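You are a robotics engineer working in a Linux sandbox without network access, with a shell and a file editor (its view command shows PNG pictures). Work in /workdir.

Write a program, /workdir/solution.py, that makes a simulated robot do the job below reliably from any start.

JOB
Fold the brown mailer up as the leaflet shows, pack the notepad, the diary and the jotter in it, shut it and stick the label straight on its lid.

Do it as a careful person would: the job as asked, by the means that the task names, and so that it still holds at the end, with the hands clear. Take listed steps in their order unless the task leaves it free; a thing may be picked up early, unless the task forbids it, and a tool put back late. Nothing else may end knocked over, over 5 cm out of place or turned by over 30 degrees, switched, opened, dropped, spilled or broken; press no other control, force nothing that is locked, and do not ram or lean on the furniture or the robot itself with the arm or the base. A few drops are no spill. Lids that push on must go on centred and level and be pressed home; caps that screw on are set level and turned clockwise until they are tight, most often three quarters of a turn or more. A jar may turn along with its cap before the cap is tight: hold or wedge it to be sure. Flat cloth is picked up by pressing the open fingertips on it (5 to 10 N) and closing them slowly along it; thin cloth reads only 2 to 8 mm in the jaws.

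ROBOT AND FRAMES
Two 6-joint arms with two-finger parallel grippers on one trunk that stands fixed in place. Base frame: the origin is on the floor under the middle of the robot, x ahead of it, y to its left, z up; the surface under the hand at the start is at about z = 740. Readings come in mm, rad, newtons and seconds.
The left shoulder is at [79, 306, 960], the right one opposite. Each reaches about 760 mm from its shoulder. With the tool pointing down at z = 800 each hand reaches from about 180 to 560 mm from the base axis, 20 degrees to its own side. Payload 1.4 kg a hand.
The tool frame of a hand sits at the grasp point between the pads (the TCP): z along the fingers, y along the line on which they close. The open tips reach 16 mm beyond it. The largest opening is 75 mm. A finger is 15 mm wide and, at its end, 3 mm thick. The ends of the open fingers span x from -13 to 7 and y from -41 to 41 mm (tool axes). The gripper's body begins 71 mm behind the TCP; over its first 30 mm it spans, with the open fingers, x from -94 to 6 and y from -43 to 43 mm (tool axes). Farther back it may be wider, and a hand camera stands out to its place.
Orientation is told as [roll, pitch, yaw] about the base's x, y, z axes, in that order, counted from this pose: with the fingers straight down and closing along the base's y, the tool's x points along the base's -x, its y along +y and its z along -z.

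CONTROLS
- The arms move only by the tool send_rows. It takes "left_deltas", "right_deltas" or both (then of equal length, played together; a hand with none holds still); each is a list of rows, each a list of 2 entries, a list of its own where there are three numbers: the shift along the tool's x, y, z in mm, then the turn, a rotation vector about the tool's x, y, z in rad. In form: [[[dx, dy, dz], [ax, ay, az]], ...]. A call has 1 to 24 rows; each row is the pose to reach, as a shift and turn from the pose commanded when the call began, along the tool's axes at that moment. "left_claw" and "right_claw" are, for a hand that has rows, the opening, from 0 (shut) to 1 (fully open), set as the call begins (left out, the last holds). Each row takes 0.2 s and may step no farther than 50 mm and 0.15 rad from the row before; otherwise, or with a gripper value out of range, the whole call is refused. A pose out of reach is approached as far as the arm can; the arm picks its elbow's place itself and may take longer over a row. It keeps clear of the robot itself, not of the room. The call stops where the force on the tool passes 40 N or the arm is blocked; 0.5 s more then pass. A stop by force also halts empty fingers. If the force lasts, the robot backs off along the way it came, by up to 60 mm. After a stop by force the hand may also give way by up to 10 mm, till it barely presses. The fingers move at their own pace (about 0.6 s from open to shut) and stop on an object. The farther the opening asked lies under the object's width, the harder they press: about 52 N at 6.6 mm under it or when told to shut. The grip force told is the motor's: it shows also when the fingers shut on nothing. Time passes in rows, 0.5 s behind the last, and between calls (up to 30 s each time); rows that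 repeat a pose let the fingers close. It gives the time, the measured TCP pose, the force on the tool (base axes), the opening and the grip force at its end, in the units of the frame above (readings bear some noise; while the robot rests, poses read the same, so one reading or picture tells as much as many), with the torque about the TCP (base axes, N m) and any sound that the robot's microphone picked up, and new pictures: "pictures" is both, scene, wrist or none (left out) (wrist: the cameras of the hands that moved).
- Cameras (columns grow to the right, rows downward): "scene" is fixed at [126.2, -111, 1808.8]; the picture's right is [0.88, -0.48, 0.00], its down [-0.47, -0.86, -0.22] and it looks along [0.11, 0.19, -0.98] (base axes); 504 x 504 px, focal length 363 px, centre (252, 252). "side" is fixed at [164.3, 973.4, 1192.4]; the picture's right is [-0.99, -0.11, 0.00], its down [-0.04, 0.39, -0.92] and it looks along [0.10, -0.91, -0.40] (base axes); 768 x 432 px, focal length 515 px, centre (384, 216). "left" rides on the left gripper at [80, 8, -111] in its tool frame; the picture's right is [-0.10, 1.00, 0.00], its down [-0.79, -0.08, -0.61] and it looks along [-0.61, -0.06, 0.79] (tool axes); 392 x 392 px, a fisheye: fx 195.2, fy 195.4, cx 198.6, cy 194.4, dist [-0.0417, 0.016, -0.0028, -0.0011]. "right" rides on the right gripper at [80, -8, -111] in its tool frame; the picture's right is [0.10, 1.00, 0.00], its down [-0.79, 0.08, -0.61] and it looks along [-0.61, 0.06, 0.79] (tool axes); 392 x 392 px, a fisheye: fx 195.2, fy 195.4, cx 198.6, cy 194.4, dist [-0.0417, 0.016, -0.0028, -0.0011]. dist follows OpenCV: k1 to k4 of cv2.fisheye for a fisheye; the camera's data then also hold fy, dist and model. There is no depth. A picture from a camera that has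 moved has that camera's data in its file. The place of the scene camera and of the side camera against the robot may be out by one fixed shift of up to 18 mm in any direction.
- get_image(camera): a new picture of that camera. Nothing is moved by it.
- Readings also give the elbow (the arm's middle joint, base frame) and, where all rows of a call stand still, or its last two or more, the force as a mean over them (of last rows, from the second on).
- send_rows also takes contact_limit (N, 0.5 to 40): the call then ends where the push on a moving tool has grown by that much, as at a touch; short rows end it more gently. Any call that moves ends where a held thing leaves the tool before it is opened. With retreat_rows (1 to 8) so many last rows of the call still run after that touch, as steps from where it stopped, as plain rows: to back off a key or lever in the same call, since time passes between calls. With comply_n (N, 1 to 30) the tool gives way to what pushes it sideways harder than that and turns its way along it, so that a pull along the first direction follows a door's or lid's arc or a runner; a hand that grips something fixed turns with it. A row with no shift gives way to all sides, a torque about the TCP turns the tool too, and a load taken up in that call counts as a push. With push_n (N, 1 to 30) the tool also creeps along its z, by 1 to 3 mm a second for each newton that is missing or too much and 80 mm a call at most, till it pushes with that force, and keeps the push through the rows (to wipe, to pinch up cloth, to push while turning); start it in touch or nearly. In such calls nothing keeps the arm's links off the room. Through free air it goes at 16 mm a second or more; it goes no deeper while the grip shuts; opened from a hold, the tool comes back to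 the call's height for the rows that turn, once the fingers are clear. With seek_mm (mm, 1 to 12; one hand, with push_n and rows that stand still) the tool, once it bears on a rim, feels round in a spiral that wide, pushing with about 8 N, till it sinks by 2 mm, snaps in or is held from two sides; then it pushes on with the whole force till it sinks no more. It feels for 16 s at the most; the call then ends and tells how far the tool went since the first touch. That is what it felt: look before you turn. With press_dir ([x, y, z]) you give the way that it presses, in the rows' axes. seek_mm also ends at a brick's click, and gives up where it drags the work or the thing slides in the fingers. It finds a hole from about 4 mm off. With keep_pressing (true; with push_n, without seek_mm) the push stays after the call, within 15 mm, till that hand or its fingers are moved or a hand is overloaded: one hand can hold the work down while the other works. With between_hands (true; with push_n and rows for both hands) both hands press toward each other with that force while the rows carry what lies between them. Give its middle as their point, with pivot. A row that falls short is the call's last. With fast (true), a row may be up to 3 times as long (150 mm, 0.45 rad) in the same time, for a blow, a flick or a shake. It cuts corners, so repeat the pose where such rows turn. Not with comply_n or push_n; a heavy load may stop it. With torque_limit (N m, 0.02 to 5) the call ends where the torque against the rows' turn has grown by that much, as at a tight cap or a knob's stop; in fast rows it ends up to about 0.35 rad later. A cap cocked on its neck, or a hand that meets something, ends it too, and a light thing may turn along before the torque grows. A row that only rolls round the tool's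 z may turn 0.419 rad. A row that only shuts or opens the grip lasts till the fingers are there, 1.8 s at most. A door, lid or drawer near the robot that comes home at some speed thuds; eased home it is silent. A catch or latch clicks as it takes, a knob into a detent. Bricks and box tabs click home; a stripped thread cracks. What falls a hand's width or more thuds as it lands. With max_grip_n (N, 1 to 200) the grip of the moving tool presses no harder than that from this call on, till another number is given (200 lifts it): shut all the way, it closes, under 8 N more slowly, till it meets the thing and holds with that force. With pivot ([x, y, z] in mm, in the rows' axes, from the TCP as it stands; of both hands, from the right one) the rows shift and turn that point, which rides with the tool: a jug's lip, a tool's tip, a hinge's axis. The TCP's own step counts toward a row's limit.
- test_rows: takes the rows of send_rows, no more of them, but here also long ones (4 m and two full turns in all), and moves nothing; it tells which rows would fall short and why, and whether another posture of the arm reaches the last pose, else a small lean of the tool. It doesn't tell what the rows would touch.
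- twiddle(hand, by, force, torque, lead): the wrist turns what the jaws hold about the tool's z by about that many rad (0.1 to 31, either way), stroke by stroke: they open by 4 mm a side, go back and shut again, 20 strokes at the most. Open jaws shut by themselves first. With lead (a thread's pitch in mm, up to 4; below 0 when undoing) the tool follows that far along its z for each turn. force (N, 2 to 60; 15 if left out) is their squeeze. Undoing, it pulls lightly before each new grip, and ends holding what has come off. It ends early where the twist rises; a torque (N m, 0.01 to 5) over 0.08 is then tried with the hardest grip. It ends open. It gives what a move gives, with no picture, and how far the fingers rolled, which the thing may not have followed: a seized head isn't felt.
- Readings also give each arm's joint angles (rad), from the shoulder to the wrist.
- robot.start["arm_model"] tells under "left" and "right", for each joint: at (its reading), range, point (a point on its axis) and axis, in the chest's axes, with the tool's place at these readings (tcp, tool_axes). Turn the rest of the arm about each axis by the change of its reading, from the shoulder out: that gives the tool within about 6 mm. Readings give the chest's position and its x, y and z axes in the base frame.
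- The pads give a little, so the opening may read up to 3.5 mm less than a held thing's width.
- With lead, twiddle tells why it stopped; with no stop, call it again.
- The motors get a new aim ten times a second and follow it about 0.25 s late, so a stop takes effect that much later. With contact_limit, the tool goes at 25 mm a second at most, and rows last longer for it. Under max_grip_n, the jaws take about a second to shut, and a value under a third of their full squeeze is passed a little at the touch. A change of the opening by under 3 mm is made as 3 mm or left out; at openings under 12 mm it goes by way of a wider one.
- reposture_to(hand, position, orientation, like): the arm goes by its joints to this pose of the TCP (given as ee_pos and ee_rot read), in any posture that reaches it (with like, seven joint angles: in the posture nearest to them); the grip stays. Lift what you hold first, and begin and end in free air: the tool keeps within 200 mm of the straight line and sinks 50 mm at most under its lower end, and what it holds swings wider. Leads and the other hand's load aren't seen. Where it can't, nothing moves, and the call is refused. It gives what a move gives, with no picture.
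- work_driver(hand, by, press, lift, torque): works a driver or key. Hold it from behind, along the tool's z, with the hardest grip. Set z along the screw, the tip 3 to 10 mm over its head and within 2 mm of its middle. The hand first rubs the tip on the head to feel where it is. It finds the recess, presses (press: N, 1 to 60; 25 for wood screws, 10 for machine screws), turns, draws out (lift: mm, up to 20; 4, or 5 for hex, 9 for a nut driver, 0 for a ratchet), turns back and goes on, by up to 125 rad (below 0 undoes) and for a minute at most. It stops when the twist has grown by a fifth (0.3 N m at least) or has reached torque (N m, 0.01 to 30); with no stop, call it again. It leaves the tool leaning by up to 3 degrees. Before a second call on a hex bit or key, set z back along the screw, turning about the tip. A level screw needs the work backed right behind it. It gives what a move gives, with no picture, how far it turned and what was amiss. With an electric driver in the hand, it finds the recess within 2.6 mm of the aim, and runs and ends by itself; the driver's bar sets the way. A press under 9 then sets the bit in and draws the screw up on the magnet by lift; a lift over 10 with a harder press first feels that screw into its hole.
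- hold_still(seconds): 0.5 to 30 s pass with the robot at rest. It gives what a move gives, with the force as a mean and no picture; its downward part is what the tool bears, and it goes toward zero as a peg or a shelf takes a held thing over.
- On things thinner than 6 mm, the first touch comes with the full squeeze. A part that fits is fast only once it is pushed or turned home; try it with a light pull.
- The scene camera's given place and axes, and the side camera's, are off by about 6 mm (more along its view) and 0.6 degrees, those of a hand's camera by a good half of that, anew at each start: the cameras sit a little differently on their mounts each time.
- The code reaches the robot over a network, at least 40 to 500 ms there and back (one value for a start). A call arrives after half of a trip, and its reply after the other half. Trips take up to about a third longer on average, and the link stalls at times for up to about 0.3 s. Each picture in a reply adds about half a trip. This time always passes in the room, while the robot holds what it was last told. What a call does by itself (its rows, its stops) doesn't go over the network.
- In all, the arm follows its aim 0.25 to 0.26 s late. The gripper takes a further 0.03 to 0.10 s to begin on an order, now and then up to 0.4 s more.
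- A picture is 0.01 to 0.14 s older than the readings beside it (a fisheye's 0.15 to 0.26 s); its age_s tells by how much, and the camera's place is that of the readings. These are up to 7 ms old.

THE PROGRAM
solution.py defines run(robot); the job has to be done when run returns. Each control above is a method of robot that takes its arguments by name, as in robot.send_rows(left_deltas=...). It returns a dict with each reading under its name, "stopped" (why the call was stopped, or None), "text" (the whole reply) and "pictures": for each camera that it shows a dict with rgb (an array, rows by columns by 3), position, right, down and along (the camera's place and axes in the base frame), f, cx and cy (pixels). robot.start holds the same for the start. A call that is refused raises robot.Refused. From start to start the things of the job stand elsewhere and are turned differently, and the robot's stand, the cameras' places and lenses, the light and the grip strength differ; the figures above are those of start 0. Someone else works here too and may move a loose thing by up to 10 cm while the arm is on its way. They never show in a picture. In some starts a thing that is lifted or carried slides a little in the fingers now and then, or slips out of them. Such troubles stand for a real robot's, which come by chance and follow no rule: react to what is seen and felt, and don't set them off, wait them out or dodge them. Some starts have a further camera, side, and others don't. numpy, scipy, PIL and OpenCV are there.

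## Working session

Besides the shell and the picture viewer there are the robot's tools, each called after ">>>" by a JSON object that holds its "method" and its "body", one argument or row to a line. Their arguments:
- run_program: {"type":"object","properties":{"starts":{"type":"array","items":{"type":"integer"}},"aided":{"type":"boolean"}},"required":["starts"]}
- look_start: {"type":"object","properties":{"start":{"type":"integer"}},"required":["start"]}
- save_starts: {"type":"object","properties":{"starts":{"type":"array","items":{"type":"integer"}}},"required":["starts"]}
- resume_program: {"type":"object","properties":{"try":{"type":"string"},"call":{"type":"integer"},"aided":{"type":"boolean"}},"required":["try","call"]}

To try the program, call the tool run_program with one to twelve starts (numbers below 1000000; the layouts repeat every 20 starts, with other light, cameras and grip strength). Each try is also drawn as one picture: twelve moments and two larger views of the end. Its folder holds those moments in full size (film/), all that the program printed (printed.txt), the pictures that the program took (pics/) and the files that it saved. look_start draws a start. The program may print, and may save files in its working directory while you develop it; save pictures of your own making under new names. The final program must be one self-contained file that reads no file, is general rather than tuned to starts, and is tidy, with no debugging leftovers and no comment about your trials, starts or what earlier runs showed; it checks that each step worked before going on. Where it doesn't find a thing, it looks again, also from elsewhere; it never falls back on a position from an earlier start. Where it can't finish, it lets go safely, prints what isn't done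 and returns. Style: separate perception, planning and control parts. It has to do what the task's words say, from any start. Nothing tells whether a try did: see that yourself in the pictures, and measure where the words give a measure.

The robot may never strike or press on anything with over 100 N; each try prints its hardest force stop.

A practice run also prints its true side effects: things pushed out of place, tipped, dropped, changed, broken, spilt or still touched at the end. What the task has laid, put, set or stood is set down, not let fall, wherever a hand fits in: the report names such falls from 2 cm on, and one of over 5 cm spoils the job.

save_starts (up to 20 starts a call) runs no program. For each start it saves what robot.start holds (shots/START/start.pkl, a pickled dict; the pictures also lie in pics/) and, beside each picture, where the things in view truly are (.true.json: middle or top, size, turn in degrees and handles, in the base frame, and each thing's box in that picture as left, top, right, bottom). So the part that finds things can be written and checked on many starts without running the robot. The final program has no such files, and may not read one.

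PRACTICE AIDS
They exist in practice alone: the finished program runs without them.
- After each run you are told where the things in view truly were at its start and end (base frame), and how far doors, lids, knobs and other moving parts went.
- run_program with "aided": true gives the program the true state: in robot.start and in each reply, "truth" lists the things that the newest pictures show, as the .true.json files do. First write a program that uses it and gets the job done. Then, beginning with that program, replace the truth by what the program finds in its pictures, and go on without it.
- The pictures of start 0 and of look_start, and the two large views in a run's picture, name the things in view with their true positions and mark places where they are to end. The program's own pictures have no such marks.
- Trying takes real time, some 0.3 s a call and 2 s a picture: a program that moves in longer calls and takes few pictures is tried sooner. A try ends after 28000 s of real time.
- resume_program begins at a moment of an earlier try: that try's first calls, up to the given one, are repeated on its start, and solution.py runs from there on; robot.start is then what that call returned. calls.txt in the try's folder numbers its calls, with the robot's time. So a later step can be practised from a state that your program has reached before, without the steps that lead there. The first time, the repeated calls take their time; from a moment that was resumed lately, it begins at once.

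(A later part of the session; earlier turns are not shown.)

>>> {"method": "run_program", "body": {
  "starts": [0,1,2,3,5,6],
  "aided": true
}}

```text
start 0: the program ran to its end; ended at 650 s after 442 calls; force stops 0; side effects: none; picture: runs/114_start0/film.png
truly, at the start (base frame, mm): brown mailer middle [283.0, 55.0, 741.0], turned -73.0 degrees; notepad middle [237.0, 468.0, 748.0], turned -161.0 degrees; brown mailer inside top [287.0, 56.0, 743.0], turned -73.0 degrees; diary middle [304.0, 347.0, 748.0], turned 148.0 degrees; jotter middle [506.0, 322.0, 748.0], turned -61.0 degrees; label middle [294.0, -278.0, 815.0], turned -73.0 degrees; brown mailer front wall middle [200.0, 28.0, 741.0], turned to 0.0 degrees (shut 90.0, open 0.0); brown mailer right outer wall middle [325.0, -76.0, 741.0], turned to 0.0 degrees (shut 90.0, open 0.0); brown mailer right front ear middle [240.0, -96.0, 741.0], turned to -0.0 degrees (shut 90.0, open 0.0); brown mailer back wall middle [368.0, 81.0, 741.0], turned to -0.0 degrees (shut 90.0, open 0.0); brown mailer right wall top middle [335.0, -107.0, 741.0], turned to 0.0 degrees (shut 90.0, open 0.0); brown mailer right back ear middle [406.0, -44.0, 741.0], turned to 0.0 degrees (shut 90.0, open 0.0); brown mailer right inner wall middle [344.0, -138.0, 741.0], turned to 0.0 degrees (shut 90.0, open 0.0); brown mailer left inner wall middle [223.0, 247.0, 741.0], turned to 0.0 degrees (shut 90.0, open 0.0); brown mailer left back ear middle [327.0, 206.0, 741.0], turned to 0.0 degrees (shut 90.0, open 0.0); brown mailer left wall top middle [232.0, 217.0, 741.0], turned to 0.0 degrees (shut 90.0, open 0.0)
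truly, at the end (base frame, mm): brown mailer middle [406.0, -5.0, 741.0], turned -90.0 degrees; label middle [294.0, -278.0, 815.0], turned -73.0 degrees; brown mailer left wall top middle [405.0, 100.0, 800.0], turned to 86.0 degrees (shut 90.0, open 0.0); brown mailer left lid wing middle [406.0, 87.0, 776.0], turned to 101.8 degrees (shut 90.0, open 0.0); brown mailer left inner wall middle [405.0, 96.0, 771.0], turned to 93.3 degrees (shut 90.0, open 0.0); brown mailer left outer wall middle [405.0, 103.0, 771.0], turned to 89.5 degrees (shut 90.0, open 0.0); brown mailer lid middle [407.0, -5.0, 797.0], turned to 91.5 degrees (shut 90.0, open 0.0); label feeder middle [331.0, -267.0, 777.0], turned -73.0 degrees; brown mailer back wall middle [464.0, -5.0, 771.0], turned to 90.8 degrees (shut 90.0, open 0.0); brown mailer tuck flap middle [350.0, -6.0, 769.0], turned to 88.0 degrees (shut 90.0, open 0.0); brown mailer front wall middle [346.0, -6.0, 770.0], turned to 89.3 degrees (shut 90.0, open 0.0); brown mailer right wall top middle [406.0, -111.0, 800.0], turned to 80.6 degrees (shut 90.0, open 0.0); brown mailer right inner wall middle [406.0, -107.0, 772.0], turned to 98.6 degrees (shut 90.0, open 0.0); brown mailer right outer wall middle [406.0, -114.0, 771.0], turned to 89.6 degrees (shut 90.0, open 0.0); leaflet middle [758.0, -22.0, 873.0], turned -90.0 degrees
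truly, parts that move: brown mailer front wall turns from 90 (shut) to 0 (open) degrees: 0 at the start, 0 to 162 on the way, 89.3 at the end; brown mailer right outer wall turns from 90 (shut) to 0 (open) degrees: 0 at the start, 0 to 90.4 on the way, 89.6 at the end; brown mailer right front ear turns from 90 (shut) to 0 (open) degrees: -0 at the start, -78.8 to 172 on the way, 89.5 at the end; brown mailer back wall turns from 90 (shut) to 0 (open) degrees: -0 at the start, -0 to 92.3 on the way, 90.8 at the end; brown mailer right wall top turns from 90 (shut) to 0 (open) degrees: 0 at the start, 0 to 98.1 on the way, 80.6 at the end; brown mailer right back ear turns from 90 (shut) to 0 (open) degrees: 0 at the start, 0 to 172 on the way, 89.5 at the end; brown mailer right inner wall turns from 90 (shut) to 0 (open) degrees: 0 at the start, 0 to 111.7 on the way, 98.6 at the end; brown mailer left inner wall turns from 90 (shut) to 0 (open) degrees: 0 at the start, 0 to 107.8 on the way, 93.3 at the end

start 1: the program ran to its end; ended at 131 s after 83 calls; force stops 0; side effects: none; picture: runs/114_start1/film.png
truly, at the start (base frame, mm): brown mailer middle [372.0, -110.0, 741.0], turned -75.0 degrees; notepad middle [590.0, 138.0, 748.0], turned 18.0 degrees; brown mailer inside top [376.0, -109.0, 743.0], turned -75.0 degrees; diary middle [588.0, 274.0, 748.0], turned 36.0 degrees; jotter middle [435.0, 228.0, 748.0], turned 89.0 degrees; label middle [449.0, -439.0, 815.0], turned -111.0 degrees; brown mailer right front ear middle [321.0, -259.0, 741.0], turned to -0.0 degrees (shut 90.0, open 0.0); brown mailer front wall middle [287.0, -132.0, 741.0], turned to 0.0 degrees (shut 90.0, open 0.0); brown mailer right outer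 wall middle [407.0, -243.0, 741.0], turned to 0.0 degrees (shut 90.0, open 0.0); brown mailer right wall top middle [415.0, -275.0, 741.0], turned to 0.0 degrees (shut 90.0, open 0.0); brown mailer right inner wall middle [423.0, -306.0, 741.0], turned to 0.0 degrees (shut 90.0, open 0.0); brown mailer right back ear middle [489.0, -215.0, 741.0], turned to 0.0 degrees (shut 90.0, open 0.0); brown mailer back wall middle [458.0, -88.0, 741.0], turned to -0.0 degrees (shut 90.0, open 0.0); brown mailer left front ear middle [255.0, -5.0, 741.0], turned to -0.0 degrees (shut 90.0, open 0.0); brown mailer left outer wall middle [338.0, 23.0, 741.0], turned to 0.0 degrees (shut 90.0, open 0.0); brown mailer right lid wing middle [572.0, -181.0, 741.0], turned to 0.0 degrees (shut 90.0, open 0.0)
truly, at the end (base frame, mm): brown mailer middle [372.0, -110.0, 741.0], turned -75.0 degrees; notepad middle [590.0, 138.0, 748.0], turned 18.0 degrees; brown mailer inside top [376.0, -109.0, 743.0], turned -75.0 degrees; diary middle [541.0, 309.0, 748.0], turned 37.0 degrees; jotter middle [418.0, 312.0, 748.0], turned 90.0 degrees; label middle [449.0, -439.0, 815.0], turned -111.0 degrees; brown mailer right inner wall middle [423.0, -306.0, 741.0], turned to 0.0 degrees (shut 90.0, open 0.0); brown mailer right wall top middle [415.0, -275.0, 741.0], turned to 0.0 degrees (shut 90.0, open 0.0); brown mailer right outer wall middle [407.0, -243.0, 741.0], turned to 0.0 degrees (shut 90.0, open 0.0); brown mailer right back ear middle [489.0, -215.0, 741.0], turned to 0.0 degrees (shut 90.0, open 0.0); label feeder middle [485.0, -452.0, 777.0], turned -111.0 degrees; brown mailer right front ear middle [321.0, -259.0, 741.0], turned to -0.0 degrees (shut 90.0, open 0.0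); brown mailer right lid wing middle [572.0, -181.0, 741.0], turned to 0.0 degrees (shut 90.0, open 0.0); brown mailer back wall middle [458.0, -88.0, 741.0], turned to -0.0 degrees (shut 90.0, open 0.0); brown mailer front wall middle [287.0, -132.0, 741.0], turned to 0.0 degrees (shut 90.0, open 0.0); brown mailer lid middle [541.0, -66.0, 741.0], turned to -0.0 degrees (shut 90.0, open 0.0)
truly, parts that move: brown mailer right front ear turns from 90 (shut) to 0 (open) degrees: -0 at the start, -0 to -0 on the way, -0 at the end; brown mailer front wall turns from 90 (shut) to 0 (open) degrees: 0 at the start, 0 to 0 on the way, 0 at the end; brown mailer right outer wall turns from 90 (shut) to 0 (open) degrees: 0 at the start, 0 to 0 on the way, 0 at the end; brown mailer right wall top turns from 90 (shut) to 0 (open) degrees: 0 at the start, 0 to 0 on the way, 0 at the end; brown mailer right inner wall turns from 90 (shut) to 0 (open) degrees: 0 at the start, 0 to 0 on the way, 0 at the end; brown mailer right back ear turns from 90 (shut) to 0 (open) degrees: 0 at the start, 0 to 0 on the way, 0 at the end; brown mailer back wall turns from 90 (shut) to 0 (open) degrees: -0 at the start, -0 to -0 on the way, -0 at the end; brown mailer left front ear turns from 90 (shut) to 0 (open) degrees: -0 at the start, -0 to -0 on the way, -0 at the end

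start 2: the program ran to its end; ended at 142 s after 118 calls; force stops 0; side effects: none; picture: runs/114_start2/film.png
truly, at the start (base frame, mm): brown mailer middle [403.0, 29.0, 741.0], turned -122.0 degrees; notepad middle [375.0, 424.0, 748.0], turned -41.0 degrees; brown mailer inside top [406.0, 27.0, 743.0], turned -122.0 degrees; diary middle [430.0, 302.0, 748.0], turned 110.0 degrees; jotter middle [638.0, 253.0, 748.0], turned -19.0 degrees; label middle [423.0, -355.0, 815.0], turned -111.0 degrees; brown mailer left front ear middle [400.0, 186.0, 741.0], turned to -0.0 degrees (shut 90.0, open 0.0); label feeder middle [459.0, -369.0, 777.0], turned -111.0 degrees; brown mailer front wall middle [329.0, 76.0, 741.0], turned to 0.0 degrees (shut 90.0, open 0.0); brown mailer left outer wall middle [477.0, 145.0, 741.0], turned to -0.0 degrees (shut 90.0, open 0.0); brown mailer left wall top middle [494.0, 172.0, 741.0], turned to 0.0 degrees (shut 90.0, open 0.0); brown mailer left inner wall middle [511.0, 199.0, 741.0], turned to 0.0 degrees (shut 90.0, open 0.0); brown mailer right inner wall middle [295.0, -141.0, 741.0], turned to 0.0 degrees (shut 90.0, open 0.0); brown mailer left back ear middle [546.0, 93.0, 741.0], turned to 0.0 degrees (shut 90.0, open 0.0); brown mailer right wall top middle [312.0, -114.0, 741.0], turned to 0.0 degrees (shut 90.0, open 0.0); brown mailer right front ear middle [259.0, -35.0, 741.0], turned to -0.0 degrees (shut 90.0, open 0.0)
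truly, at the end (base frame, mm): brown mailer middle [343.0, -2.0, 741.0], turned -93.0 degrees; notepad middle [375.0, 424.0, 748.0], turned -41.0 degrees; brown mailer inside top [347.0, -2.0, 743.0], turned -93.0 degrees; diary middle [494.0, 338.0, 748.0], turned 110.0 degrees; jotter middle [544.0, 440.0, 748.0], turned -18.0 degrees; label middle [423.0, -355.0, 815.0], turned -111.0 degrees; brown mailer left outer wall middle [350.0, 135.0, 742.0], turned to 0.0 degrees (shut 90.0, open 0.0); brown mailer right outer wall middle [336.0, -139.0, 742.0], turned to 0.0 degrees (shut 90.0, open 0.0); brown mailer left wall top middle [352.0, 168.0, 742.0], turned to -0.0 degrees (shut 90.0, open 0.0); brown mailer right wall top middle [334.0, -172.0, 742.0], turned to -0.0 degrees (shut 90.0, open 0.0); brown mailer right back ear middle [423.0, -137.0, 742.0], turned to 0.3 degrees (shut 90.0, open 0.0); brown mailer left back ear middle [436.0, 124.0, 742.0], turned to 0.0 degrees (shut 90.0, open 0.0); brown mailer left front ear middle [263.0, 133.0, 742.0], turned to 0.0 degrees (shut 90.0, open 0.0); brown mailer right front ear middle [250.0, -128.0, 742.0], turned to 0.0 degrees (shut 90.0, open 0.0); brown mailer left inner wall middle [353.0, 199.0, 742.0], turned to -0.0 degrees (shut 90.0, open 0.0); brown mailer right inner wall middle [333.0, -203.0, 742.0], turned to -0.0 degrees (shut 90.0, open 0.0)
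truly, parts that move: brown mailer left front ear turns from 90 (shut) to 0 (open) degrees: -0 at the start, -0 to -0 on the way, 0 at the end; brown mailer front wall turns from 90 (shut) to 0 (open) degrees: 0 at the start, 0 to 0.1 on the way, 0.1 at the end; brown mailer left outer wall turns from 90 (shut) to 0 (open) degrees: -0 at the start, -0 to -0 on the way, 0 at the end; brown mailer left wall top turns from 90 (shut) to 0 (open) degrees: 0 at the start, 0 to 0 on the way, -0 at the end; brown mailer left inner wall turns from 90 (shut) to 0 (open) degrees: 0 at the start, 0 to 0 on the way, -0 at the end; brown mailer right inner wall turns from 90 (shut) to 0 (open) degrees: 0 at the start, 0 to 0 on the way, -0 at the end; brown mailer left back ear turns from 90 (shut) to 0 (open) degrees: 0 at the start, 0 to 0 on the way, 0 at the end; brown mailer right wall top turns from 90 (shut) to 0 (open) degrees: 0 at the start, 0 to 0 on the way, -0 at the end

start 3: the program ran to its end; ended at 357 s after 250 calls; force stops 0; side effects: order box right side is still touched; order box right inner is still touched; order box left side is still touched; order box left inner is still touched; picture: runs/114_start3/film.png
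truly, at the start (base frame, mm): brown mailer middle [353.0, 103.0, 741.0], turned -89.0 degrees; notepad middle [314.0, 564.0, 748.0], turned 166.0 degrees; brown mailer inside top [357.0, 104.0, 743.0], turned -89.0 degrees; diary middle [454.0, 553.0, 748.0], turned -152.0 degrees; jotter middle [511.0, 375.0, 748.0], turned 42.0 degrees; label middle [245.0, -223.0, 815.0], turned -55.0 degrees; brown mailer right front ear middle [269.0, -29.0, 741.0], turned to -0.0 degrees (shut 90.0, open 0.0); brown mailer front wall middle [265.0, 102.0, 741.0], turned to 0.0 degrees (shut 90.0, open 0.0); brown mailer right outer wall middle [356.0, -34.0, 741.0], turned to -0.0 degrees (shut 90.0, open 0.0); brown mailer right wall top middle [356.0, -66.0, 741.0], turned to 0.0 degrees (shut 90.0, open 0.0); brown mailer right inner wall middle [357.0, -98.0, 741.0], turned to 0.0 degrees (shut 90.0, open 0.0); brown mailer right back ear middle [442.0, -26.0, 741.0], turned to 0.0 degrees (shut 90.0, open 0.0); brown mailer left inner wall middle [350.0, 305.0, 741.0], turned to 0.0 degrees (shut 90.0, open 0.0); brown mailer back wall middle [441.0, 105.0, 741.0], turned to -0.0 degrees (shut 90.0, open 0.0); label feeder middle [276.0, -201.0, 777.0], turned -55.0 degrees; brown mailer left wall top middle [350.0, 273.0, 741.0], turned to 0.0 degrees (shut 90.0, open 0.0)
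truly, at the end (base frame, mm): brown mailer middle [405.0, 13.0, 741.0], turned -92.0 degrees; notepad middle [314.0, 564.0, 748.0], turned 166.0 degrees; brown mailer inside top [409.0, 12.0, 743.0], turned -92.0 degrees; diary middle [454.0, 553.0, 748.0], turned -152.0 degrees; jotter middle [512.0, 437.0, 748.0], turned 42.0 degrees; label middle [245.0, -223.0, 815.0], turned -55.0 degrees; brown mailer left front ear middle [375.0, 119.0, 770.0], turned to 89.5 degrees (shut 90.0, open 0.0); brown mailer right inner wall middle [401.0, -89.0, 772.0], turned to 99.5 degrees (shut 90.0, open 0.0); brown mailer right outer wall middle [400.0, -96.0, 771.0], turned to 90.0 degrees (shut 90.0, open 0.0); brown mailer right wall top middle [401.0, -92.0, 800.0], turned to 81.0 degrees (shut 90.0, open 0.0); brown mailer left inner wall middle [409.0, 114.0, 773.0], turned to 104.1 degrees (shut 90.0, open 0.0); brown mailer left outer wall middle [409.0, 121.0, 771.0], turned to 89.8 degrees (shut 90.0, open 0.0); brown mailer right front ear middle [367.0, -91.0, 770.0], turned to 89.6 degrees (shut 90.0, open 0.0); brown mailer left wall top middle [409.0, 118.0, 800.0], turned to 76.1 degrees (shut 90.0, open 0.0); brown mailer right back ear middle [435.0, -94.0, 771.0], turned to 89.6 degrees (shut 90.0, open 0.0); brown mailer left back ear middle [443.0, 116.0, 771.0], turned to 89.5 degrees (shut 90.0, open 0.0)
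truly, parts that move: brown mailer right front ear turns from 90 (shut) to 0 (open) degrees: -0 at the start, -78.9 to 171.9 on the way, 89.6 at the end; brown mailer front wall turns from 90 (shut) to 0 (open) degrees: 0 at the start, 0 to 161.7 on the way, 88.8 at the end; brown mailer right outer wall turns from 90 (shut) to 0 (open) degrees: -0 at the start, -0 to 90.3 on the way, 90 at the end; brown mailer right wall top turns from 90 (shut) to 0 (open) degrees: 0 at the start, 0 to 98.2 on the way, 81 at the end; brown mailer right inner wall turns from 90 (shut) to 0 (open) degrees: 0 at the start, 0 to 111.3 on the way, 99.5 at the end; brown mailer right back ear turns from 90 (shut) to 0 (open) degrees: 0 at the start, 0 to 172 on the way, 89.6 at the end; brown mailer left inner wall turns from 90 (shut) to 0 (open) degrees: 0 at the start, 0 to 111.1 on the way, 104.1 at the end; brown mailer back wall turns from 90 (shut) to 0 (open) degrees: -0 at the start, -0 to 92.3 on the way, 86.1 at the end

start 5: the program ran to its end; ended at 635 s after 398 calls; force stops 0; side effects: none; picture: runs/114_start5/film.png
truly, at the start (base frame, mm): brown mailer middle [333.0, 7.0, 741.0], turned -97.0 degrees; notepad middle [252.0, 469.0, 748.0], turned 24.0 degrees; brown mailer inside top [337.0, 6.0, 743.0], turned -97.0 degrees; diary middle [395.0, 364.0, 748.0], turned 93.0 degrees; jotter middle [486.0, 336.0, 748.0], turned -78.0 degrees; label middle [294.0, -288.0, 815.0], turned -113.0 degrees; brown mailer front wall middle [245.0, 17.0, 741.0], turned to 0.0 degrees (shut 90.0, open 0.0); brown mailer right front ear middle [231.0, -113.0, 741.0], turned to -0.0 degrees (shut 90.0, open 0.0); brown mailer right outer wall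 middle [317.0, -130.0, 741.0], turned to -0.0 degrees (shut 90.0, open 0.0); brown mailer right wall top middle [313.0, -162.0, 741.0], turned to -0.0 degrees (shut 90.0, open 0.0); brown mailer back wall middle [420.0, -4.0, 742.0], turned to 0.0 degrees (shut 90.0, open 0.0); brown mailer right back ear middle [403.0, -134.0, 742.0], turned to -0.0 degrees (shut 90.0, open 0.0); brown mailer right inner wall middle [309.0, -194.0, 741.0], turned to -0.0 degrees (shut 90.0, open 0.0); brown mailer left front ear middle [262.0, 147.0, 741.0], turned to -0.0 degrees (shut 90.0, open 0.0); brown mailer left outer wall middle [349.0, 143.0, 741.0], turned to -0.0 degrees (shut 90.0, open 0.0); brown mailer left wall top middle [353.0, 175.0, 741.0], turned to -0.0 degrees (shut 90.0, open 0.0)
truly, at the end (base frame, mm): brown mailer middle [358.0, 1.0, 741.0], turned -88.0 degrees; label middle [294.0, -288.0, 815.0], turned -113.0 degrees; brown mailer left wall top middle [355.0, 106.0, 800.0], turned to 80.6 degrees (shut 90.0, open 0.0); brown mailer left outer wall middle [355.0, 109.0, 771.0], turned to 89.6 degrees (shut 90.0, open 0.0); brown mailer left inner wall middle [355.0, 102.0, 772.0], turned to 98.6 degrees (shut 90.0, open 0.0); label feeder middle [329.0, -303.0, 777.0], turned -113.0 degrees; brown mailer lid middle [358.0, 1.0, 797.0], turned to 91.0 degrees (shut 90.0, open 0.0); brown mailer back wall middle [416.0, 3.0, 771.0], turned to 91.3 degrees (shut 90.0, open 0.0); brown mailer front wall middle [299.0, -1.0, 770.0], turned to 89.1 degrees (shut 90.0, open 0.0); brown mailer right wall top middle [361.0, -104.0, 800.0], turned to 80.4 degrees (shut 90.0, open 0.0); brown mailer right outer wall middle [361.0, -108.0, 771.0], turned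 to 89.6 degrees (shut 90.0, open 0.0); brown mailer right inner wall middle [361.0, -100.0, 772.0], turned to 98.8 degrees (shut 90.0, open 0.0); leaflet middle [712.0, 106.0, 873.0], turned -77.0 degrees
truly, parts that move: brown mailer front wall turns from 90 (shut) to 0 (open) degrees: 0 at the start, 0 to 162.1 on the way, 89.1 at the end; brown mailer right front ear turns from 90 (shut) to 0 (open) degrees: -0 at the start, -78.9 to 171.9 on the way, 89.5 at the end; brown mailer right outer wall turns from 90 (shut) to 0 (open) degrees: -0 at the start, -0 to 90.4 on the way, 89.6 at the end; brown mailer right wall top turns from 90 (shut) to 0 (open) degrees: -0 at the start, -0 to 98.2 on the way, 80.4 at the end; brown mailer back wall turns from 90 (shut) to 0 (open) degrees: 0 at the start, 0 to 92.1 on the way, 91.3 at the end; brown mailer right back ear turns from 90 (shut) to 0 (open) degrees: -0 at the start, -0 to 171.9 on the way, 89.5 at the end; brown mailer right inner wall turns from 90 (shut) to 0 (open) degrees: -0 at the start, -0 to 107.7 on the way, 98.8 at the end; brown mailer left front ear turns from 90 (shut) to 0 (open) degrees: -0 at the start, -78.9 to 171.9 on the way, 89.5 at the end

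start 6: the program ran to its end; ended at 264 s after 186 calls; force stops 0; side effects: order box is still touched; picture: runs/114_start6/film.png
truly, at the start (base frame, mm): brown mailer middle [308.0, 43.0, 741.0], turned -94.0 degrees; notepad middle [228.0, 411.0, 748.0], turned -172.0 degrees; brown mailer inside top [312.0, 43.0, 743.0], turned -94.0 degrees; diary middle [419.0, 458.0, 748.0], turned -47.0 degrees; jotter middle [546.0, 340.0, 748.0], turned 119.0 degrees; label middle [406.0, -203.0, 815.0], turned -95.0 degrees; brown mailer front wall middle [221.0, 48.0, 741.0], turned to 0.0 degrees (shut 90.0, open 0.0); brown mailer left inner wall middle [321.0, 244.0, 741.0], turned to 0.0 degrees (shut 90.0, open 0.0); brown mailer left wall top middle [319.0, 212.0, 741.0], turned to 0.0 degrees (shut 90.0, open 0.0); brown mailer right front ear middle [213.0, -82.0, 741.0], turned to -0.0 degrees (shut 90.0, open 0.0); brown mailer right outer wall middle [299.0, -94.0, 741.0], turned to 0.0 degrees (shut 90.0, open 0.0); brown mailer back wall middle [396.0, 37.0, 741.0], turned to -0.0 degrees (shut 90.0, open 0.0); brown mailer left outer wall middle [317.0, 180.0, 741.0], turned to 0.0 degrees (shut 90.0, open 0.0); brown mailer right wall top middle [297.0, -127.0, 741.0], turned to 0.0 degrees (shut 90.0, open 0.0); brown mailer left front ear middle [230.0, 179.0, 741.0], turned to -0.0 degrees (shut 90.0, open 0.0); brown mailer left back ear middle [403.0, 168.0, 741.0], turned to 0.0 degrees (shut 90.0, open 0.0)
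truly, at the end (base frame, mm): brown mailer middle [377.0, 148.0, 741.0], turned -85.0 degrees; notepad middle [264.0, 453.0, 748.0], turned -172.0 degrees; brown mailer inside top [381.0, 149.0, 743.0], turned -85.0 degrees; diary middle [419.0, 458.0, 748.0], turned -47.0 degrees; jotter middle [517.0, 497.0, 748.0], turned 120.0 degrees; label middle [406.0, -203.0, 815.0], turned -95.0 degrees; brown mailer right outer wall middle [389.0, 11.0, 742.0], turned to 0.2 degrees (shut 90.0, open 0.0); brown mailer right back ear middle [469.0, 25.0, 759.0], turned to 0.1 degrees (shut 90.0, open 0.0); brown mailer back wall middle [458.0, 155.0, 760.0], turned to 39.6 degrees (shut 90.0, open 0.0); brown mailer right wall top middle [392.0, -21.0, 742.0], turned to -0.0 degrees (shut 90.0, open 0.0); brown mailer left front ear middle [292.0, 272.0, 764.0], turned to 0.0 degrees (shut 90.0, open 0.0); brown mailer right front ear middle [314.0, 11.0, 764.0], turned to 0.1 degrees (shut 90.0, open 0.0); brown mailer front wall middle [302.0, 142.0, 765.0], turned to 55.7 degrees (shut 90.0, open 0.0); brown mailer right inner wall middle [395.0, -53.0, 742.0], turned to -0.0 degrees (shut 90.0, open 0.0); brown mailer right lid wing middle [536.0, 43.0, 816.0], turned to 0.3 degrees (shut 90.0, open 0.0); brown mailer lid middle [525.0, 161.0, 815.0], turned to 0.1 degrees (shut 90.0, open 0.0)
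truly, parts that move: brown mailer front wall turns from 90 (shut) to 0 (open) degrees: 0 at the start, 0 to 98.6 on the way, 55.7 at the end; brown mailer left inner wall turns from 90 (shut) to 0 (open) degrees: 0 at the start, 0 to 0 on the way, -0 at the end; brown mailer left wall top turns from 90 (shut) to 0 (open) degrees: 0 at the start, 0 to 0 on the way, -0 at the end; brown mailer right front ear turns from 90 (shut) to 0 (open) degrees: -0 at the start, -0 to 0.1 on the way, 0.1 at the end; brown mailer right outer wall turns from 90 (shut) to 0 (open) degrees: 0 at the start, 0 to 0.4 on the way, 0.2 at the end; brown mailer back wall turns from 90 (shut) to 0 (open) degrees: -0 at the start, -0 to 82.7 on the way, 39.6 at the end; brown mailer left outer wall turns from 90 (shut) to 0 (open) degrees: 0 at the start, 0 to 0.6 on the way, 0.4 at the end; brown mailer right wall top turns from 90 (shut) to 0 (open) degrees: 0 at the start, 0 to 0 on the way, -0 at the end
```

```bash
cd /workdir; cat lg; for k in 0 1 2; do echo "## $k"; grep -v "packed\|== [0-9]* zzz" runs/114_start$k/log.txt | cut -c1-190 | tail -n $([ $k = 0 ] && echo 22 || echo 30); done
```

```text
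#!/bin/bash
# lg RUN [tail lines]
for d in /workdir/runs/$1*/; do echo "#### $(basename $d)"; tail -n ${2:-500} $d/log.txt | sed -E 's/ +$//; s/  +/ /g'; done
## 0
  [316] fetch diary [486. 571.] -32 moved 5 err ?
  [324] loc stow (362,-3,-2)    
  [335] fetch jotter [496. 421.] -60 moved 1 err -2,2,0
  [337] fetch jotter [497. 420.] -61 moved 1 err ?
  [345] loc stow (362,-3,-2)    
== 9 fold_flaps @353
  [356] loc fold_flaps (362,-3,-2)    
  [364] loc fold_flaps (360,-3,-1)    
  [377] loc fold_flaps (359,-3,-2) tuck=70   
  [387] loc fold_flaps (358,-3,-2) Rw=172  THINKS Rw=0 
  [397] loc fold_flaps (356,-1,-3) Lw=172  THINKS Lw=0 
  [404] loc fold_flaps (359,-3,-1) Lw=102 Rw=103   
== 10 shut @404
  [422] loc shut (350,-3,-4) Li=93 Lt=86 lid=89 tuck=91  THINKS lid=106 tuck=69 
== 11 stick @422
  [437] loc stick (402,-4,0)    
   [438] travel/take: right hand out of reach, approached as far as the arm can: row 12 (row 12: the arm would meet the robot's body; short by 5.0 mm and 0.017 rad)
   BLOCKED the right hand falls short travel/take
EXC Blocked the right hand falls short [('stick', 1996), ('take', 2017), ('travel', 1299)]
 [438] at exc l [2 88 130] e[1 1 -1] F[-0 -0 -1] w0 | r [-158 -272 116] e[1 5 0] F[1 1 2] w40
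  [442] exc (402,-4,0) lid=92 tuck=88   
END
## 1
== 0 survey @0
  offset [-11.   1.] 0.2 errs ['-3,-1,0', '-4,1,2', '-1,-2,1', '8,-1,-3']
  stations [335.   0.] [390.   0.] [400.   0.] [360.   0.]
== 1 make_room @38
  [41] slide_one diary [572. 276.] 37 moved 1 err -4,-0,1
  [51] slide_one diary [527. 312.] 35 moved 4 err -2,1,-3
  [54] slide_one jotter [423. 228.] -90 moved 1 err 0,-2,1
  [64] slide_one jotter [406. 315.] -90 moved 1 err 0,1,-0
EXC Failed the notepad is not found [('make_room', 1770), ('slide_one', 1780), ('sight', 118), ('sight', 1756)]
 [79] at exc l [215 552 140] e[-2 0 -1] F[-5 -2 -2] w0 | r [40 -204 201] e[3 4 1] F[-3 0 -1] w0
  [83] exc (361,-109,15)    
END
## 2
== 0 survey @0
  offset [-7.  4.] 1.0 errs ['2,-3,-1', '-3,-2,-0', '-4,1,2', '1,-1,2']
  stations [335.   0.] [390.   5.] [400.   0.] [360.   0.]
== 1 make_room @38
  [41] slide_one diary [416. 307.] -69 moved 2 err -3,-0,-0
  [51] slide_one diary [478. 340.] -69 moved 5 err -4,-4,-0
  [54] slide_one jotter [623. 261.] -18 moved 2 err -4,-1,0
  [64] slide_one jotter [525. 445.] -16 moved 5 err -5,-1,1
== 2 place_blank @64
  [67] loc place_blank (396,33,-31)    
  [78] loc place_blank (350,9,-13)    
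  [90] loc place_blank (341,2,-6)    
  [102] loc place_blank (338,2,-4)    
  [114] loc place_blank (336,1,-2)    
EXC Failed the blank does not slide into place [('place_blank', 1408)]
 [114] at exc l [1 88 72] e[2 2 -2] F[-1 0 -2] w0 | r [12 -84 73] e[-2 3 1] F[1 0 -2] w0
  [118] exc (336,1,-2)    
END
```

```bash
cd /workdir && for k in 0 3 5 6; do echo "## $k"; grep -v "packed\|slide_one\|fetch\|loc stow" runs/114_start$k/log.txt | sed -E 's/ +$//; s/  +/ /g' | cut -c1-200 | ( [ $k = 0 ] && head -n 44 || ( [ $k = 5 ] && tail -n 12 || cat ) ); done
```

```text
## 0
== 0 survey @0
 offset [-4. 1.] 0.1 errs ['-3,-2,-1', '-1,-3,1', '-1,1,-0', '1,1,1']
 stations [335. 55.] [390. 110.] [400. 0.] [360. 0.]
== 1 make_room @38
== 2 place_blank @79
 [82] loc place_blank (280,56,18)
 [94] loc place_blank (328,55,8)
== 3 raise_back_wall @94
 [101] loc pry_wing (328,55,8)
 [111] loc raise_back_wall (328,55,8) Lw=12
 [123] loc raise_back_wall (330,56,7) back=44
== 4 raise_front_wall @123
 [128] loc raise_front_wall (331,56,7) tilt43
 [134] loc raise_front_wall (332,56,8) tilt41
 [139] loc bend_front_wall (333,55,9) front=98
 [143] loc bend_front_wall (391,110,6) front=89
 [150] loc raise_front_wall (392,111,6) front=51
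 [161] loc raise_front_wall (393,111,6) front=82 Lfe=-41 Rfe=-42
 [169] loc raise_front_wall (390,112,6) Rfe=-39 THINKS front=78
 [177] loc raise_front_wall (388,112,6)
== 5 fold_ears @177
 [183] loc fold_ears (388,112,6) front=81 Lfe=89
 [189] loc fold_ears (387,112,7) back=31 Lbe=89
 [196] loc fold_ears (387,112,6) front=90 ERR(-2,-2,0) m0.28
 [201] loc fold_ears (387,112,6)
 [207] loc fold_ears (386,112,6) Rfe=89
 [213] loc fold_ears (386,112,6) Rbe=90
== 6 fold_right_wall @213
 [223] loc fold_right_wall (382,120,7) back=34 Rt=7 THINKS Rt=0
 [234] loc fold_right_wall (382,120,7) Ro=36 THINKS Rt=0
 [242] loc fold_right_wall (376,121,10) back=86 Lw=1 ERR(-2,-2,-0) THINKS Lw=14 Rt=0
 [247] loc fold_right_wall (372,122,8) THINKS Lw=13 Rt=0
 [254] lock_side/fold_right_wall: heard: click, click
 [261] loc fold_right_wall (371,123,7) lid=-1 Ri=100 Ro=90 Rt=81
== 7 fold_left_wall @261
 [275] lock_side/fold_left_wall: heard: click, click
 [282] loc fold_left_wall (401,2,-3) Li=99 Lo=90 Lt=81
 [290] loc fold_left_wall (365,-2,-1) back=89
== 8 pack @290
== 9 fold_flaps @353
 [356] loc fold_flaps (362,-3,-2)
 [364] loc fold_flaps (360,-3,-1)
 [377] loc fold_flaps (359,-3,-2) tuck=70
 [387] loc fold_flaps (358,-3,-2) Rw=172 THINKS Rw=0
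## 3
== 0 survey @0
 offset [-4. -2.] -0.5 errs ['-2,1,0', '1,-4,1', '-7,-4,4', '1,2,2']
 stations [335. 125.] [390. 90.] [400. 10.] [360. 55.]
== 1 make_room @38
== 2 place_blank @54
 [57] loc place_blank (350,101,1)
 [69] loc place_blank (338,120,3)
== 3 raise_back_wall @69
 [76] loc pry_wing (338,120,3)
 [86] loc raise_back_wall (337,119,3) Lw=11 ERR(2,2,0)
 [98] loc raise_back_wall (337,119,2) back=42
== 4 raise_front_wall @98
 [103] loc raise_front_wall (338,119,2) tilt41 THINKS tilt=27 m0.27
 [104] catch_front_wall/raise_front_wall: right hand out of reach, approached as far as the arm can: row 6 (row 6: the arm would meet the robot's body; short by 4.0 mm and 0.017 rad) | stopped in row 
 BLOCKED stopped in row 6 (right hand): the arm was blocked (arm near the robot catch_front_wall/raise_front_wall
 [111] loc raise_front_wall (338,120,2) tilt41 ERR(3,-1,0)
 [117] loc raise_front_wall (339,119,2) tilt41
 [122] loc bend_front_wall (339,117,3) front=99
 [126] loc bend_front_wall (387,91,5) front=89
 [133] loc raise_front_wall (387,91,5) front=52
 [144] loc raise_front_wall (388,92,5) front=88 Lfe=-40 Rfe=-40
== 5 fold_ears @144
 [150] loc fold_ears (388,92,5) front=82 Lfe=89
 [156] loc fold_ears (387,91,6) back=31 Lbe=88
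 [163] loc fold_ears (386,91,6) front=90 m0.28
 [168] loc fold_ears (386,91,6)
 [174] loc fold_ears (386,91,6) Rfe=89
 [180] loc fold_ears (386,91,6) Rbe=90
== 6 fold_right_wall @180
 [190] loc fold_right_wall (377,98,8) back=35
 [201] loc fold_right_wall (377,98,8) Ro=38
 [209] loc fold_right_wall (374,98,9) back=90 Lw=2 ERR(-2,-1,-0) THINKS Lw=14
 [214] loc fold_right_wall (372,99,8) THINKS Lw=14
 [222] lock_side/fold_right_wall: heard: click, click
 [229] loc fold_right_wall (372,99,8) back=86 Lw=9 Ri=99 Ro=90 Rt=81
== 7 fold_left_wall @229
EXC Failed the left wall does not click into the floor [('fold_left_wall', 1462), ('lock_side', 1708)]
 [246] at exc l [-20 105 21] e[-2 0 -2] F[5 -1 2] w9 | r [-11 -109 24] e[-4 -2 -3] F[-2 1 21] w9
 [250] exc (400,10,-3) Li=104 Lo=90 Lt=76
END
## 5
 [355] loc fold_flaps (358,-3,-1) Rw=172 THINKS Rw=0
 [365] loc fold_flaps (358,-2,-1) Lw=172 THINKS Lw=3
 [372] loc fold_flaps (360,-4,1) Lw=103 Rw=103
== 10 shut @372
 [390] loc shut (360,-5,1) lid=91 tuck=89 THINKS tuck=95
== 11 stick @390
 [394] travel/take: right hand out of reach, approached as far as the arm can: row 12 (row 12: the arm would meet the robot's body; short by 3.0 mm and 0.035 rad)
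 BLOCKED the right hand falls short travel/take
EXC Blocked the right hand falls short [('stick', 1996), ('take', 2017), ('travel', 1299)]
 [394] at exc l [12 156 90] e[0 0 0] F[-1 -1 -1] w0 | r [-125 -263 116] e[1 -0 1] F[0 -0 3] w40
 [398] exc (360,-5,1)
END
## 6
== 0 survey @0
 offset [12. 1.] 0.4 errs ['-4,-2,0', '1,-1,-0', '-0,-1,-0', '0,-0,2']
 stations [335. 100.] [390. 150.] [400. 35.] [360. 35.]
== 1 make_room @38
== 2 place_blank @64
 [67] loc place_blank (320,44,-3)
 [79] loc place_blank (330,87,0)
 [91] loc place_blank (331,97,2)
== 3 raise_back_wall @91
 [98] loc pry_wing (331,97,2)
 [108] loc raise_back_wall (331,97,2) Lw=15
 [120] loc raise_back_wall (332,97,1) back=43
== 4 raise_front_wall @120
 [125] loc raise_front_wall (332,97,1) tilt41 THINKS tilt=26 m0.31
 [126] catch_front_wall/raise_front_wall: right hand out of reach, approached as far as the arm can: row 6 (row 6: the arm would meet the robot's body; short by 18.0 mm and 0.07 rad) | stopped in row 
 BLOCKED stopped in row 6 (right hand): the arm was blocked (arm near the robot catch_front_wall/raise_front_wall
 [133] loc raise_front_wall (332,97,1) tilt41
 [139] loc raise_front_wall (333,97,2) tilt40
 [144] loc bend_front_wall (335,95,3) front=99
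 [148] loc bend_front_wall (388,149,5) front=89
 [155] loc raise_front_wall (388,149,6) front=51
 [166] loc raise_front_wall (388,150,5) front=55 THINKS Lfe=80 m0.31
 [174] loc raise_front_wall (389,150,5) THINKS Lfe=72 m0.33
 [182] loc raise_front_wall (389,150,5) THINKS Lfe=80 m0.31
EXC Failed the front crease does not stay folded [('raise_front_wall', 1428)]
 [182] at exc l [-103 93 105] e[-3 3 5] F[0 -0 -4] w0 | r [22 -62 -1] e[-1 -4 -4] F[-1 -1 21] w0
 [186] exc (389,150,5) m0.31
END
```

```bash
cd /workdir && cat src/d_scene.py
```

```text
def table_grid(step, x_range=(100, 860), y_range=(-660, 700), z=TABLE_Z):
    xs, ys = np.arange(*x_range, step), np.arange(*y_range, step)
    X, Y = np.meshgrid(xs, ys, indexing="ij")
    return np.stack([X, Y, np.full(X.shape, z)], -1).astype(float)


def find_blank(pictures):
    """The flat blank's rough pose: where its outline best covers card and is ringed by table."""
    step, half = 4.0, 80
    grid = table_grid(step, (-150, 900), (-700, 700))
    evidence = sum(p.at(p.card.astype(np.float32) - p.table, grid) for p in pictures).astype(np.float32)
    best = (-np.inf, None)
    for yaw in np.arange(-60, 60.1, 2.0):
        stencil = np.zeros((2 * half + 1,) * 2, np.uint8)
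        for _, _, _, outline in PANELS.values():
            cells = np.array(outline) @ rz(yaw)[:2, :2].T / step + half
            cv2.fillPoly(stencil, [np.round(cells[:, ::-1] * 8).astype(np.int32)], 1, shift=3)
        ringed = 2.0 * stencil - cv2.dilate(stencil, np.ones((13, 13), np.uint8))
        score = cv2.matchTemplate(evidence, ringed.astype(np.float32), cv2.TM_CCORR) / stencil.sum()
        i, j = np.unravel_index(score.argmax(), score.shape)
        if score[i, j] > best[0]:
            best = (score[i, j], on_table(*grid[i + half, j + half, :2], yaw))
    return best[1] if best[0] > 0.4 else None


def locate_camera(picture, camera, mailer):
    """A camera's pose in the flat blank's frame, with its covariance; None if too little is seen."""
    def state(x):
        return [Pose(camera.p + x[:3], rot(np.radians(x[3:])) @ camera.R)], mailer, {}

    x, covariance, matched, drawn = fit_edges([picture], state, [15] * 3 + [4] * 3, [24, 16, 10, 6, 3, 2, 2])
    if matched < max(90, 0.4 * drawn):
        return None
    return mailer.inv() @ state(x)[0][0], covariance + np.diag([0.15] * 3 + [0.004] * 3)


class Calibration:
    """Finds the arms' errors, the fixed cameras' poses and the blank's pose from views of the flat blank."""

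    FIXED_SIGMA = vec(11, 11, 12, 0.6, 0.6, 0.6)

    def __init__(self, models, mailer):
        self.models, self.mailer = models, mailer
        self.views, self.fixed = [], {}

    def joints(self, picture):
        """The joint readings at which a hand camera's picture was taken."""
        model = self.models[picture.name]
        return model.solve(picture.given @ model.mount.inv(), model.at)

    def camera(self, picture):
        if picture.name in self.models:
            return self.models[picture.name].camera(self.joints(picture))
        return self.fixed.get(picture.name, picture.given)

    def add(self, pictures):
        for picture in pictures:
            found = locate_camera(picture, self.camera(picture), self.mailer)
            if found:
                q = self.joints(picture) if picture.name in self.models else None
                torque = None if q is None else self.models[picture.name].gravity_torque(q)
                self.views.append((picture.name, picture.given, q, torque, found[0], np.linalg.cholesky(found[1])))
        if self.views:
            self._solve()

    def _solve(self):
        count = len(ArmModel.ERROR_MEAN)

        def errors(x, hand):
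            first = 3 + count * HANDS.index(hand)
            return ArmModel.ERROR_MEAN + ArmModel.ERROR_SIGMA * x[first:first + count]

        def residuals(x):
            mailer, out = on_table(*x[:3]), [x[3:]]
            for name, given, q, torque, local, root in self.views:
                seen = mailer @ local
                expected = given if q is None else self.models[name].camera(q, errors(x, name), torque)
                miss = np.r_[expected.p - seen.p, np.degrees(rotvec(expected.R @ seen.R.T))]
                miss = miss / self.FIXED_SIGMA if q is None else np.linalg.solve(root, miss)
                out.append(miss / (1 + miss @ miss / 25) ** 0.25)
            return np.concatenate(out)

        x = np.r_[self.mailer.p[:2], self.mailer.yaw, np.concatenate(
            [(self.models[h].errors - ArmModel.ERROR_MEAN) / ArmModel.ERROR_SIGMA for h in HANDS])]
        x = least_squares(residuals, x, method="lm", xtol=1e-4, ftol=1e-4).x
        self.mailer = on_table(*x[:3])
        for hand in HANDS:
            self.models[hand].errors = errors(x, hand)
        self.fixed = {name: self.mailer @ local for name, _, q, _, local, _ in self.views if q is None}


ANGLE_RANGES = {"tilt": (0, 70), "front": (0, 125), "back": (0, 105), "ear": (-64, 115), "outer": (0, 97), "top": (0, 100),
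                "inner": (0, 110), "lid": (-8, 100), "wing": (-24, 125), "tuck": (0, 125)}


def track(pictures, play, box, angles, changed, travel, locked=()):
    """The mailer's pose and angles (its creases and its "tilt"), starting from what they are thought to be.

    play: how far each camera may be from its pose (mm); changed: the angles that may be far from what is
    thought; travel: how far the mailer may have slid (mm); locked: the angles that cannot change.  Also gives
    the share of the outline in view that was matched.
    """
    def overlap(place, values):
        return SHAPE.overlap(pictures, tipped(place, values["tilt"]), values)

    def best(options, costs):
        return options[int(np.argmax([overlap(*option) - cost for option, cost in zip(options, costs)]))]

    expected = dict(angles)
    for step in (8.0, 4.0):
        for name in changed:
            coarse = np.arange(*ANGLE_RANGES[name.split()[-1]], step)
            values = np.r_[angles[name], coarse if step > 4 else angles[name] + vec(-8, -4, 4, 8)]
            box, angles = best([(box, {**angles, name: v}) for v in values], np.abs(values - expected[name]))
        for axis in np.diag([1, 1, 0.3]):
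            shifts = np.linspace(-1, 1, 9) * travel * step / 8
            box, angles = best([(box @ Pose(d * axis * (1, 1, 0), rz(d * axis[2])), angles) for d in shifts],
                               4 * np.abs(shifts))

    names = [name for name, angle in angles.items() if name in changed or angle and name not in locked]
    sigmas = np.r_[6, 6, 2, [6 if name in changed else 3 for name in names], np.outer(play, [1] * 3 + [0.2] * 3).ravel()]

    def fitted(x):
        return box @ Pose((x[0], x[1], 0), rz(x[2])), {**angles, **{n: angles[n] + a for n, a in zip(names, x[3:])}}

    def state(x):
        place, values = fitted(x)
        moved = [p.pose @ nudge(d) for p, d in zip(pictures, x[3 + len(names):].reshape(-1, 6))]
        return moved, tipped(place, values["tilt"]), values

    x, _, matched, drawn = fit_edges(pictures, state, sigmas, [8, 5, 3, 2])
    return *fitted(x), matched / max(drawn, 1)


# ---- Books, label and free table ---------------------------------------------

BOOKS = ("notepad", "diary", "jotter")
BOOK = vec(90, 56, 16)
LABEL = vec(90, 62)
FEEDER = vec(118, 120, 75)
FEEDER_OFFSET = 39.0                # from the label's middle to the feeder's, along the label


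def cover(picture, book):
    """Where a picture has the colour of this book's cover."""
    warm, yellow = picture.warm, picture.yellow
    return (picture.light > 20) & {"notepad": (warm < -0.25) & (yellow < -0.22) & (warm + 2 * yellow < -1.0),
                                   "diary": (warm > 0.1) & (yellow < -0.25),
                                   "jotter": (warm < -0.15) & (yellow > 0.16)}[book]


def find_book(pictures, book, under=0.0):
    """The pose of the top face of a book lying this high over the table, x along it; None unless all of it is seen."""
    step = 2.0
    grid = table_grid(step, (120, 780), (-250, 720), TABLE_Z + under + BOOK[2])
    votes = sum(p.at(np.where(cover(p, book), 1.0, -1.0 * (p.table | p.card)), grid) * steepness(p, grid) ** 6
                for p in pictures)
    usual = cv2.blur(votes.clip(0), (21, 21)).max()
    mask = cv2.morphologyEx((votes > max(0.3 * usual, 1e-3)).astype(np.uint8), cv2.MORPH_CLOSE, np.ones((7, 7), np.uint8))
    mask = cv2.morphologyEx(mask, cv2.MORPH_OPEN, np.ones((3, 3), np.uint8))
    contours = cv2.findContours(mask, cv2.RETR_EXTERNAL, cv2.CHAIN_APPROX_NONE)[0]
    if not contours:
        return None
    (j, i), sides, angle = cv2.minAreaRect(max(contours, key=cv2.contourArea))
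    if np.abs(np.sort(sides)[::-1] * step + step - BOOK[:2]).max() > 16:
        return None
    return Pose(grid[0, 0] + (i * step, j * step, 0), rz(90 * (sides[0] > sides[1]) - angle))


def steepness(picture, grid):
    """1 where a camera looks straight down on a point, 0 where it sees it from the side."""
    ray = picture.pose.p - grid
    return ray[..., 2].clip(0) / np.linalg.norm(ray, axis=-1)


def paleness(picture):
    """From -1 for black to 1 for white paper, and 0 for coloured things."""
    usual = np.median(picture.light[picture.table]) if picture.table.any() else 100.0
    grey = np.hypot(picture.warm, picture.yellow) < np.where(picture.light > usual, 0.17, 0.45)
    return np.clip((picture.light / usual - 1.1) * 2.2, -1, 1) * (grey & ~picture.table)


def find_label(pictures):
    """The label's pose on its black feeder, x pointing away from the overhanging end; None if not seen."""
    step, half = 3.0, 40
    grid = table_grid(step, (60, 820), (-720, 20), TABLE_Z + FEEDER[2])
    weights = [steepness(p, grid) ** 4 * p.inside(p.project(grid)) for p in pictures]
    evidence = sum(w * p.at(paleness(p), grid) for p, w in zip(pictures, weights)) / (sum(weights) + 0.02)
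    cells = np.stack(np.meshgrid(*[np.arange(-half, half + 1) * step] * 2, indexing="ij"), -1)
    best = (0.0, None)
    for yaw in np.arange(-60, 60.1, 3.0):
        local = cells @ rz(yaw)[:2, :2]
        paper = (np.abs(local) < LABEL / 2).all(-1)
        black = (np.abs(local - (FEEDER_OFFSET, 0)) < FEEDER[:2] / 2).all(-1) & ~paper
        light, dark = (cv2.matchTemplate(evidence.astype(np.float32), (m / m.sum()).astype(np.float32), cv2.TM_CCORR)
                       for m in (paper, black))
        score = np.sqrt(light.clip(0) * (-dark).clip(0))
        i, j = np.unravel_index(score.argmax(), score.shape)
        if score[i, j] > best[0]:
            best = (score[i, j], Pose(grid[i + half, j + half], rz(yaw)))
    return best[1] if best[0] > 0.2 else None


def fit_rectangle(pictures, layers, pose, size):
    """Move a rectangle in its plane until the layers drop most sharply at its rim; also gives that drop."""
    points, normals = outline_samples(rectangle(size), 2.0)

    def placed(x):
        return pose @ Pose((x[0], x[1], 0), rz(x[2]))

    def drop(x, band):
        rings = laid(placed(x), points + band * vec(-1, -0.5, 0.5, 1)[:, None, None] * normals)
        return np.mean([vec(0.5, 0.5, -0.5, -0.5) @ p.at(layer, rings).mean(1) for p, layer in zip(pictures, layers)])

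    x = np.zeros(3)
    for band in (8.0, 4.0, 2.0):
        simplex = x + np.vstack([np.zeros(3), np.eye(3) * band / 2])
        x = minimize(lambda y: -drop(y, band), x, method="Nelder-Mead",
                     options={"initial_simplex": simplex, "xatol": 0.05, "fatol": 1e-4}).x
    return placed(x), drop(x, 4.0)


class FreeTable:
    """How far each place is from the table's edge and from anything but the blank and the books."""

    STEP = 4.0

    def __init__(self, pictures, outlines):
        grid = table_grid(self.STEP)
        self.origin = grid[0, 0, :2]
        free = (sum(p.at(p.table, grid) * (steepness(p, grid) > 0.3) for p in pictures) > 0.9).astype(np.uint8)
        for outline in outlines:
            cv2.fillPoly(free, [self._cells(outline)[:, ::-1].astype(np.int32)], 1)
        free = cv2.morphologyEx(np.pad(free, 4), cv2.MORPH_CLOSE, np.ones((7, 7), np.uint8))
        self.distance = self.STEP * (ndimage.distance_transform_edt(free) - ndimage.distance_transform_edt(1 - free))[4:-4, 4:-4]

    def _cells(self, points):
        return np.round((points[..., :2] - self.origin) / self.STEP).astype(int)

    def room(self, points):
        cells = np.clip(self._cells(points), 0, np.array(self.distance.shape) - 1)
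        return self.distance[cells[..., 0], cells[..., 1]]


class Scene:
    """What is known of the things on the table, kept up to date from the cameras."""

    def __init__(self, rig):
        self.rig = rig
        self.calibration = self.box = self.label = self.table = None
        self.folds = dict.fromkeys([*CREASES, "tilt"], 0.0)
        self.books, self.locked = {}, set()

    @property
    def feeder(self):
        """The pose of the feeder's middle."""
        return self.label @ Pose((FEEDER_OFFSET, 0, -FEEDER[2] / 2))

    def lock(self, angles):
        self.folds.update(angles)
        self.locked.update(angles)

    def look(self, *cameras):
        pictures = [self.rig.picture(camera) for camera in cameras]
        if self.calibration:
            for picture in pictures:
                picture.pose = self.calibration.camera(picture)
        return pictures

    def locate(self, expected=None):
        """Find the mailer again; expected holds the likely values of the angles that have just been changed."""
        expected = expected or {}
        pictures = self.look("scene", *HANDS)
        play = [0.5] + [1.5 + 0.1 * np.linalg.norm(self.rig[hand].aim.force) for hand in HANDS]
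        folds = {**self.folds, **expected}
        found = track(pictures, play, self.box, folds, expected, 24, self.locked)
        if found[2] < 0.3:
            far = track(pictures, play, self.box, folds, (), 110, self.locked)[0]
            found = max(found, track(pictures, play, far, folds, expected, 24, self.locked), key=lambda fit: fit[2])
        self.box, self.folds, self.match = found
        if self.folds["tilt"] < 4:
            self.folds["tilt"] = 0.0
```

```bash
cd /workdir && ls runs/114_start1/pics/*.png | tail -22 | xargs -n1 basename | tr '\n' ' '; python3 - <<'E'
import cv2,glob,numpy as np
def g(p,h=392):
    f=sorted(glob.glob(p)); 
    im=cv2.imread(f[-1]); return cv2.resize(im,(int(im.shape[1]*h/im.shape[0]),h))
a=np.hstack([g('runs/114_start1/pics/p066*left.png'),g('runs/114_start1/pics/p067*scene.png'),g('runs/114_start3/pics/*exc_left.png'),g('runs/114_start6/pics/*exc_scene.png')])
cv2.imwrite('v/a.png',a)
E
```

```text
p040_left.png p041_scene.png p050_left.png p051_scene.png p053_left.png p054_scene.png p063_left.png p064_scene.png p066_left.png p067_scene.png p069_left.png p070_scene.png p072_left.png p073_scene.png p075_left.png p076_scene.png p078_left.png p079_scene.png p080_exc_side.png p081_exc_scene.png p082_exc_left.png p083_exc_right.png 
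```

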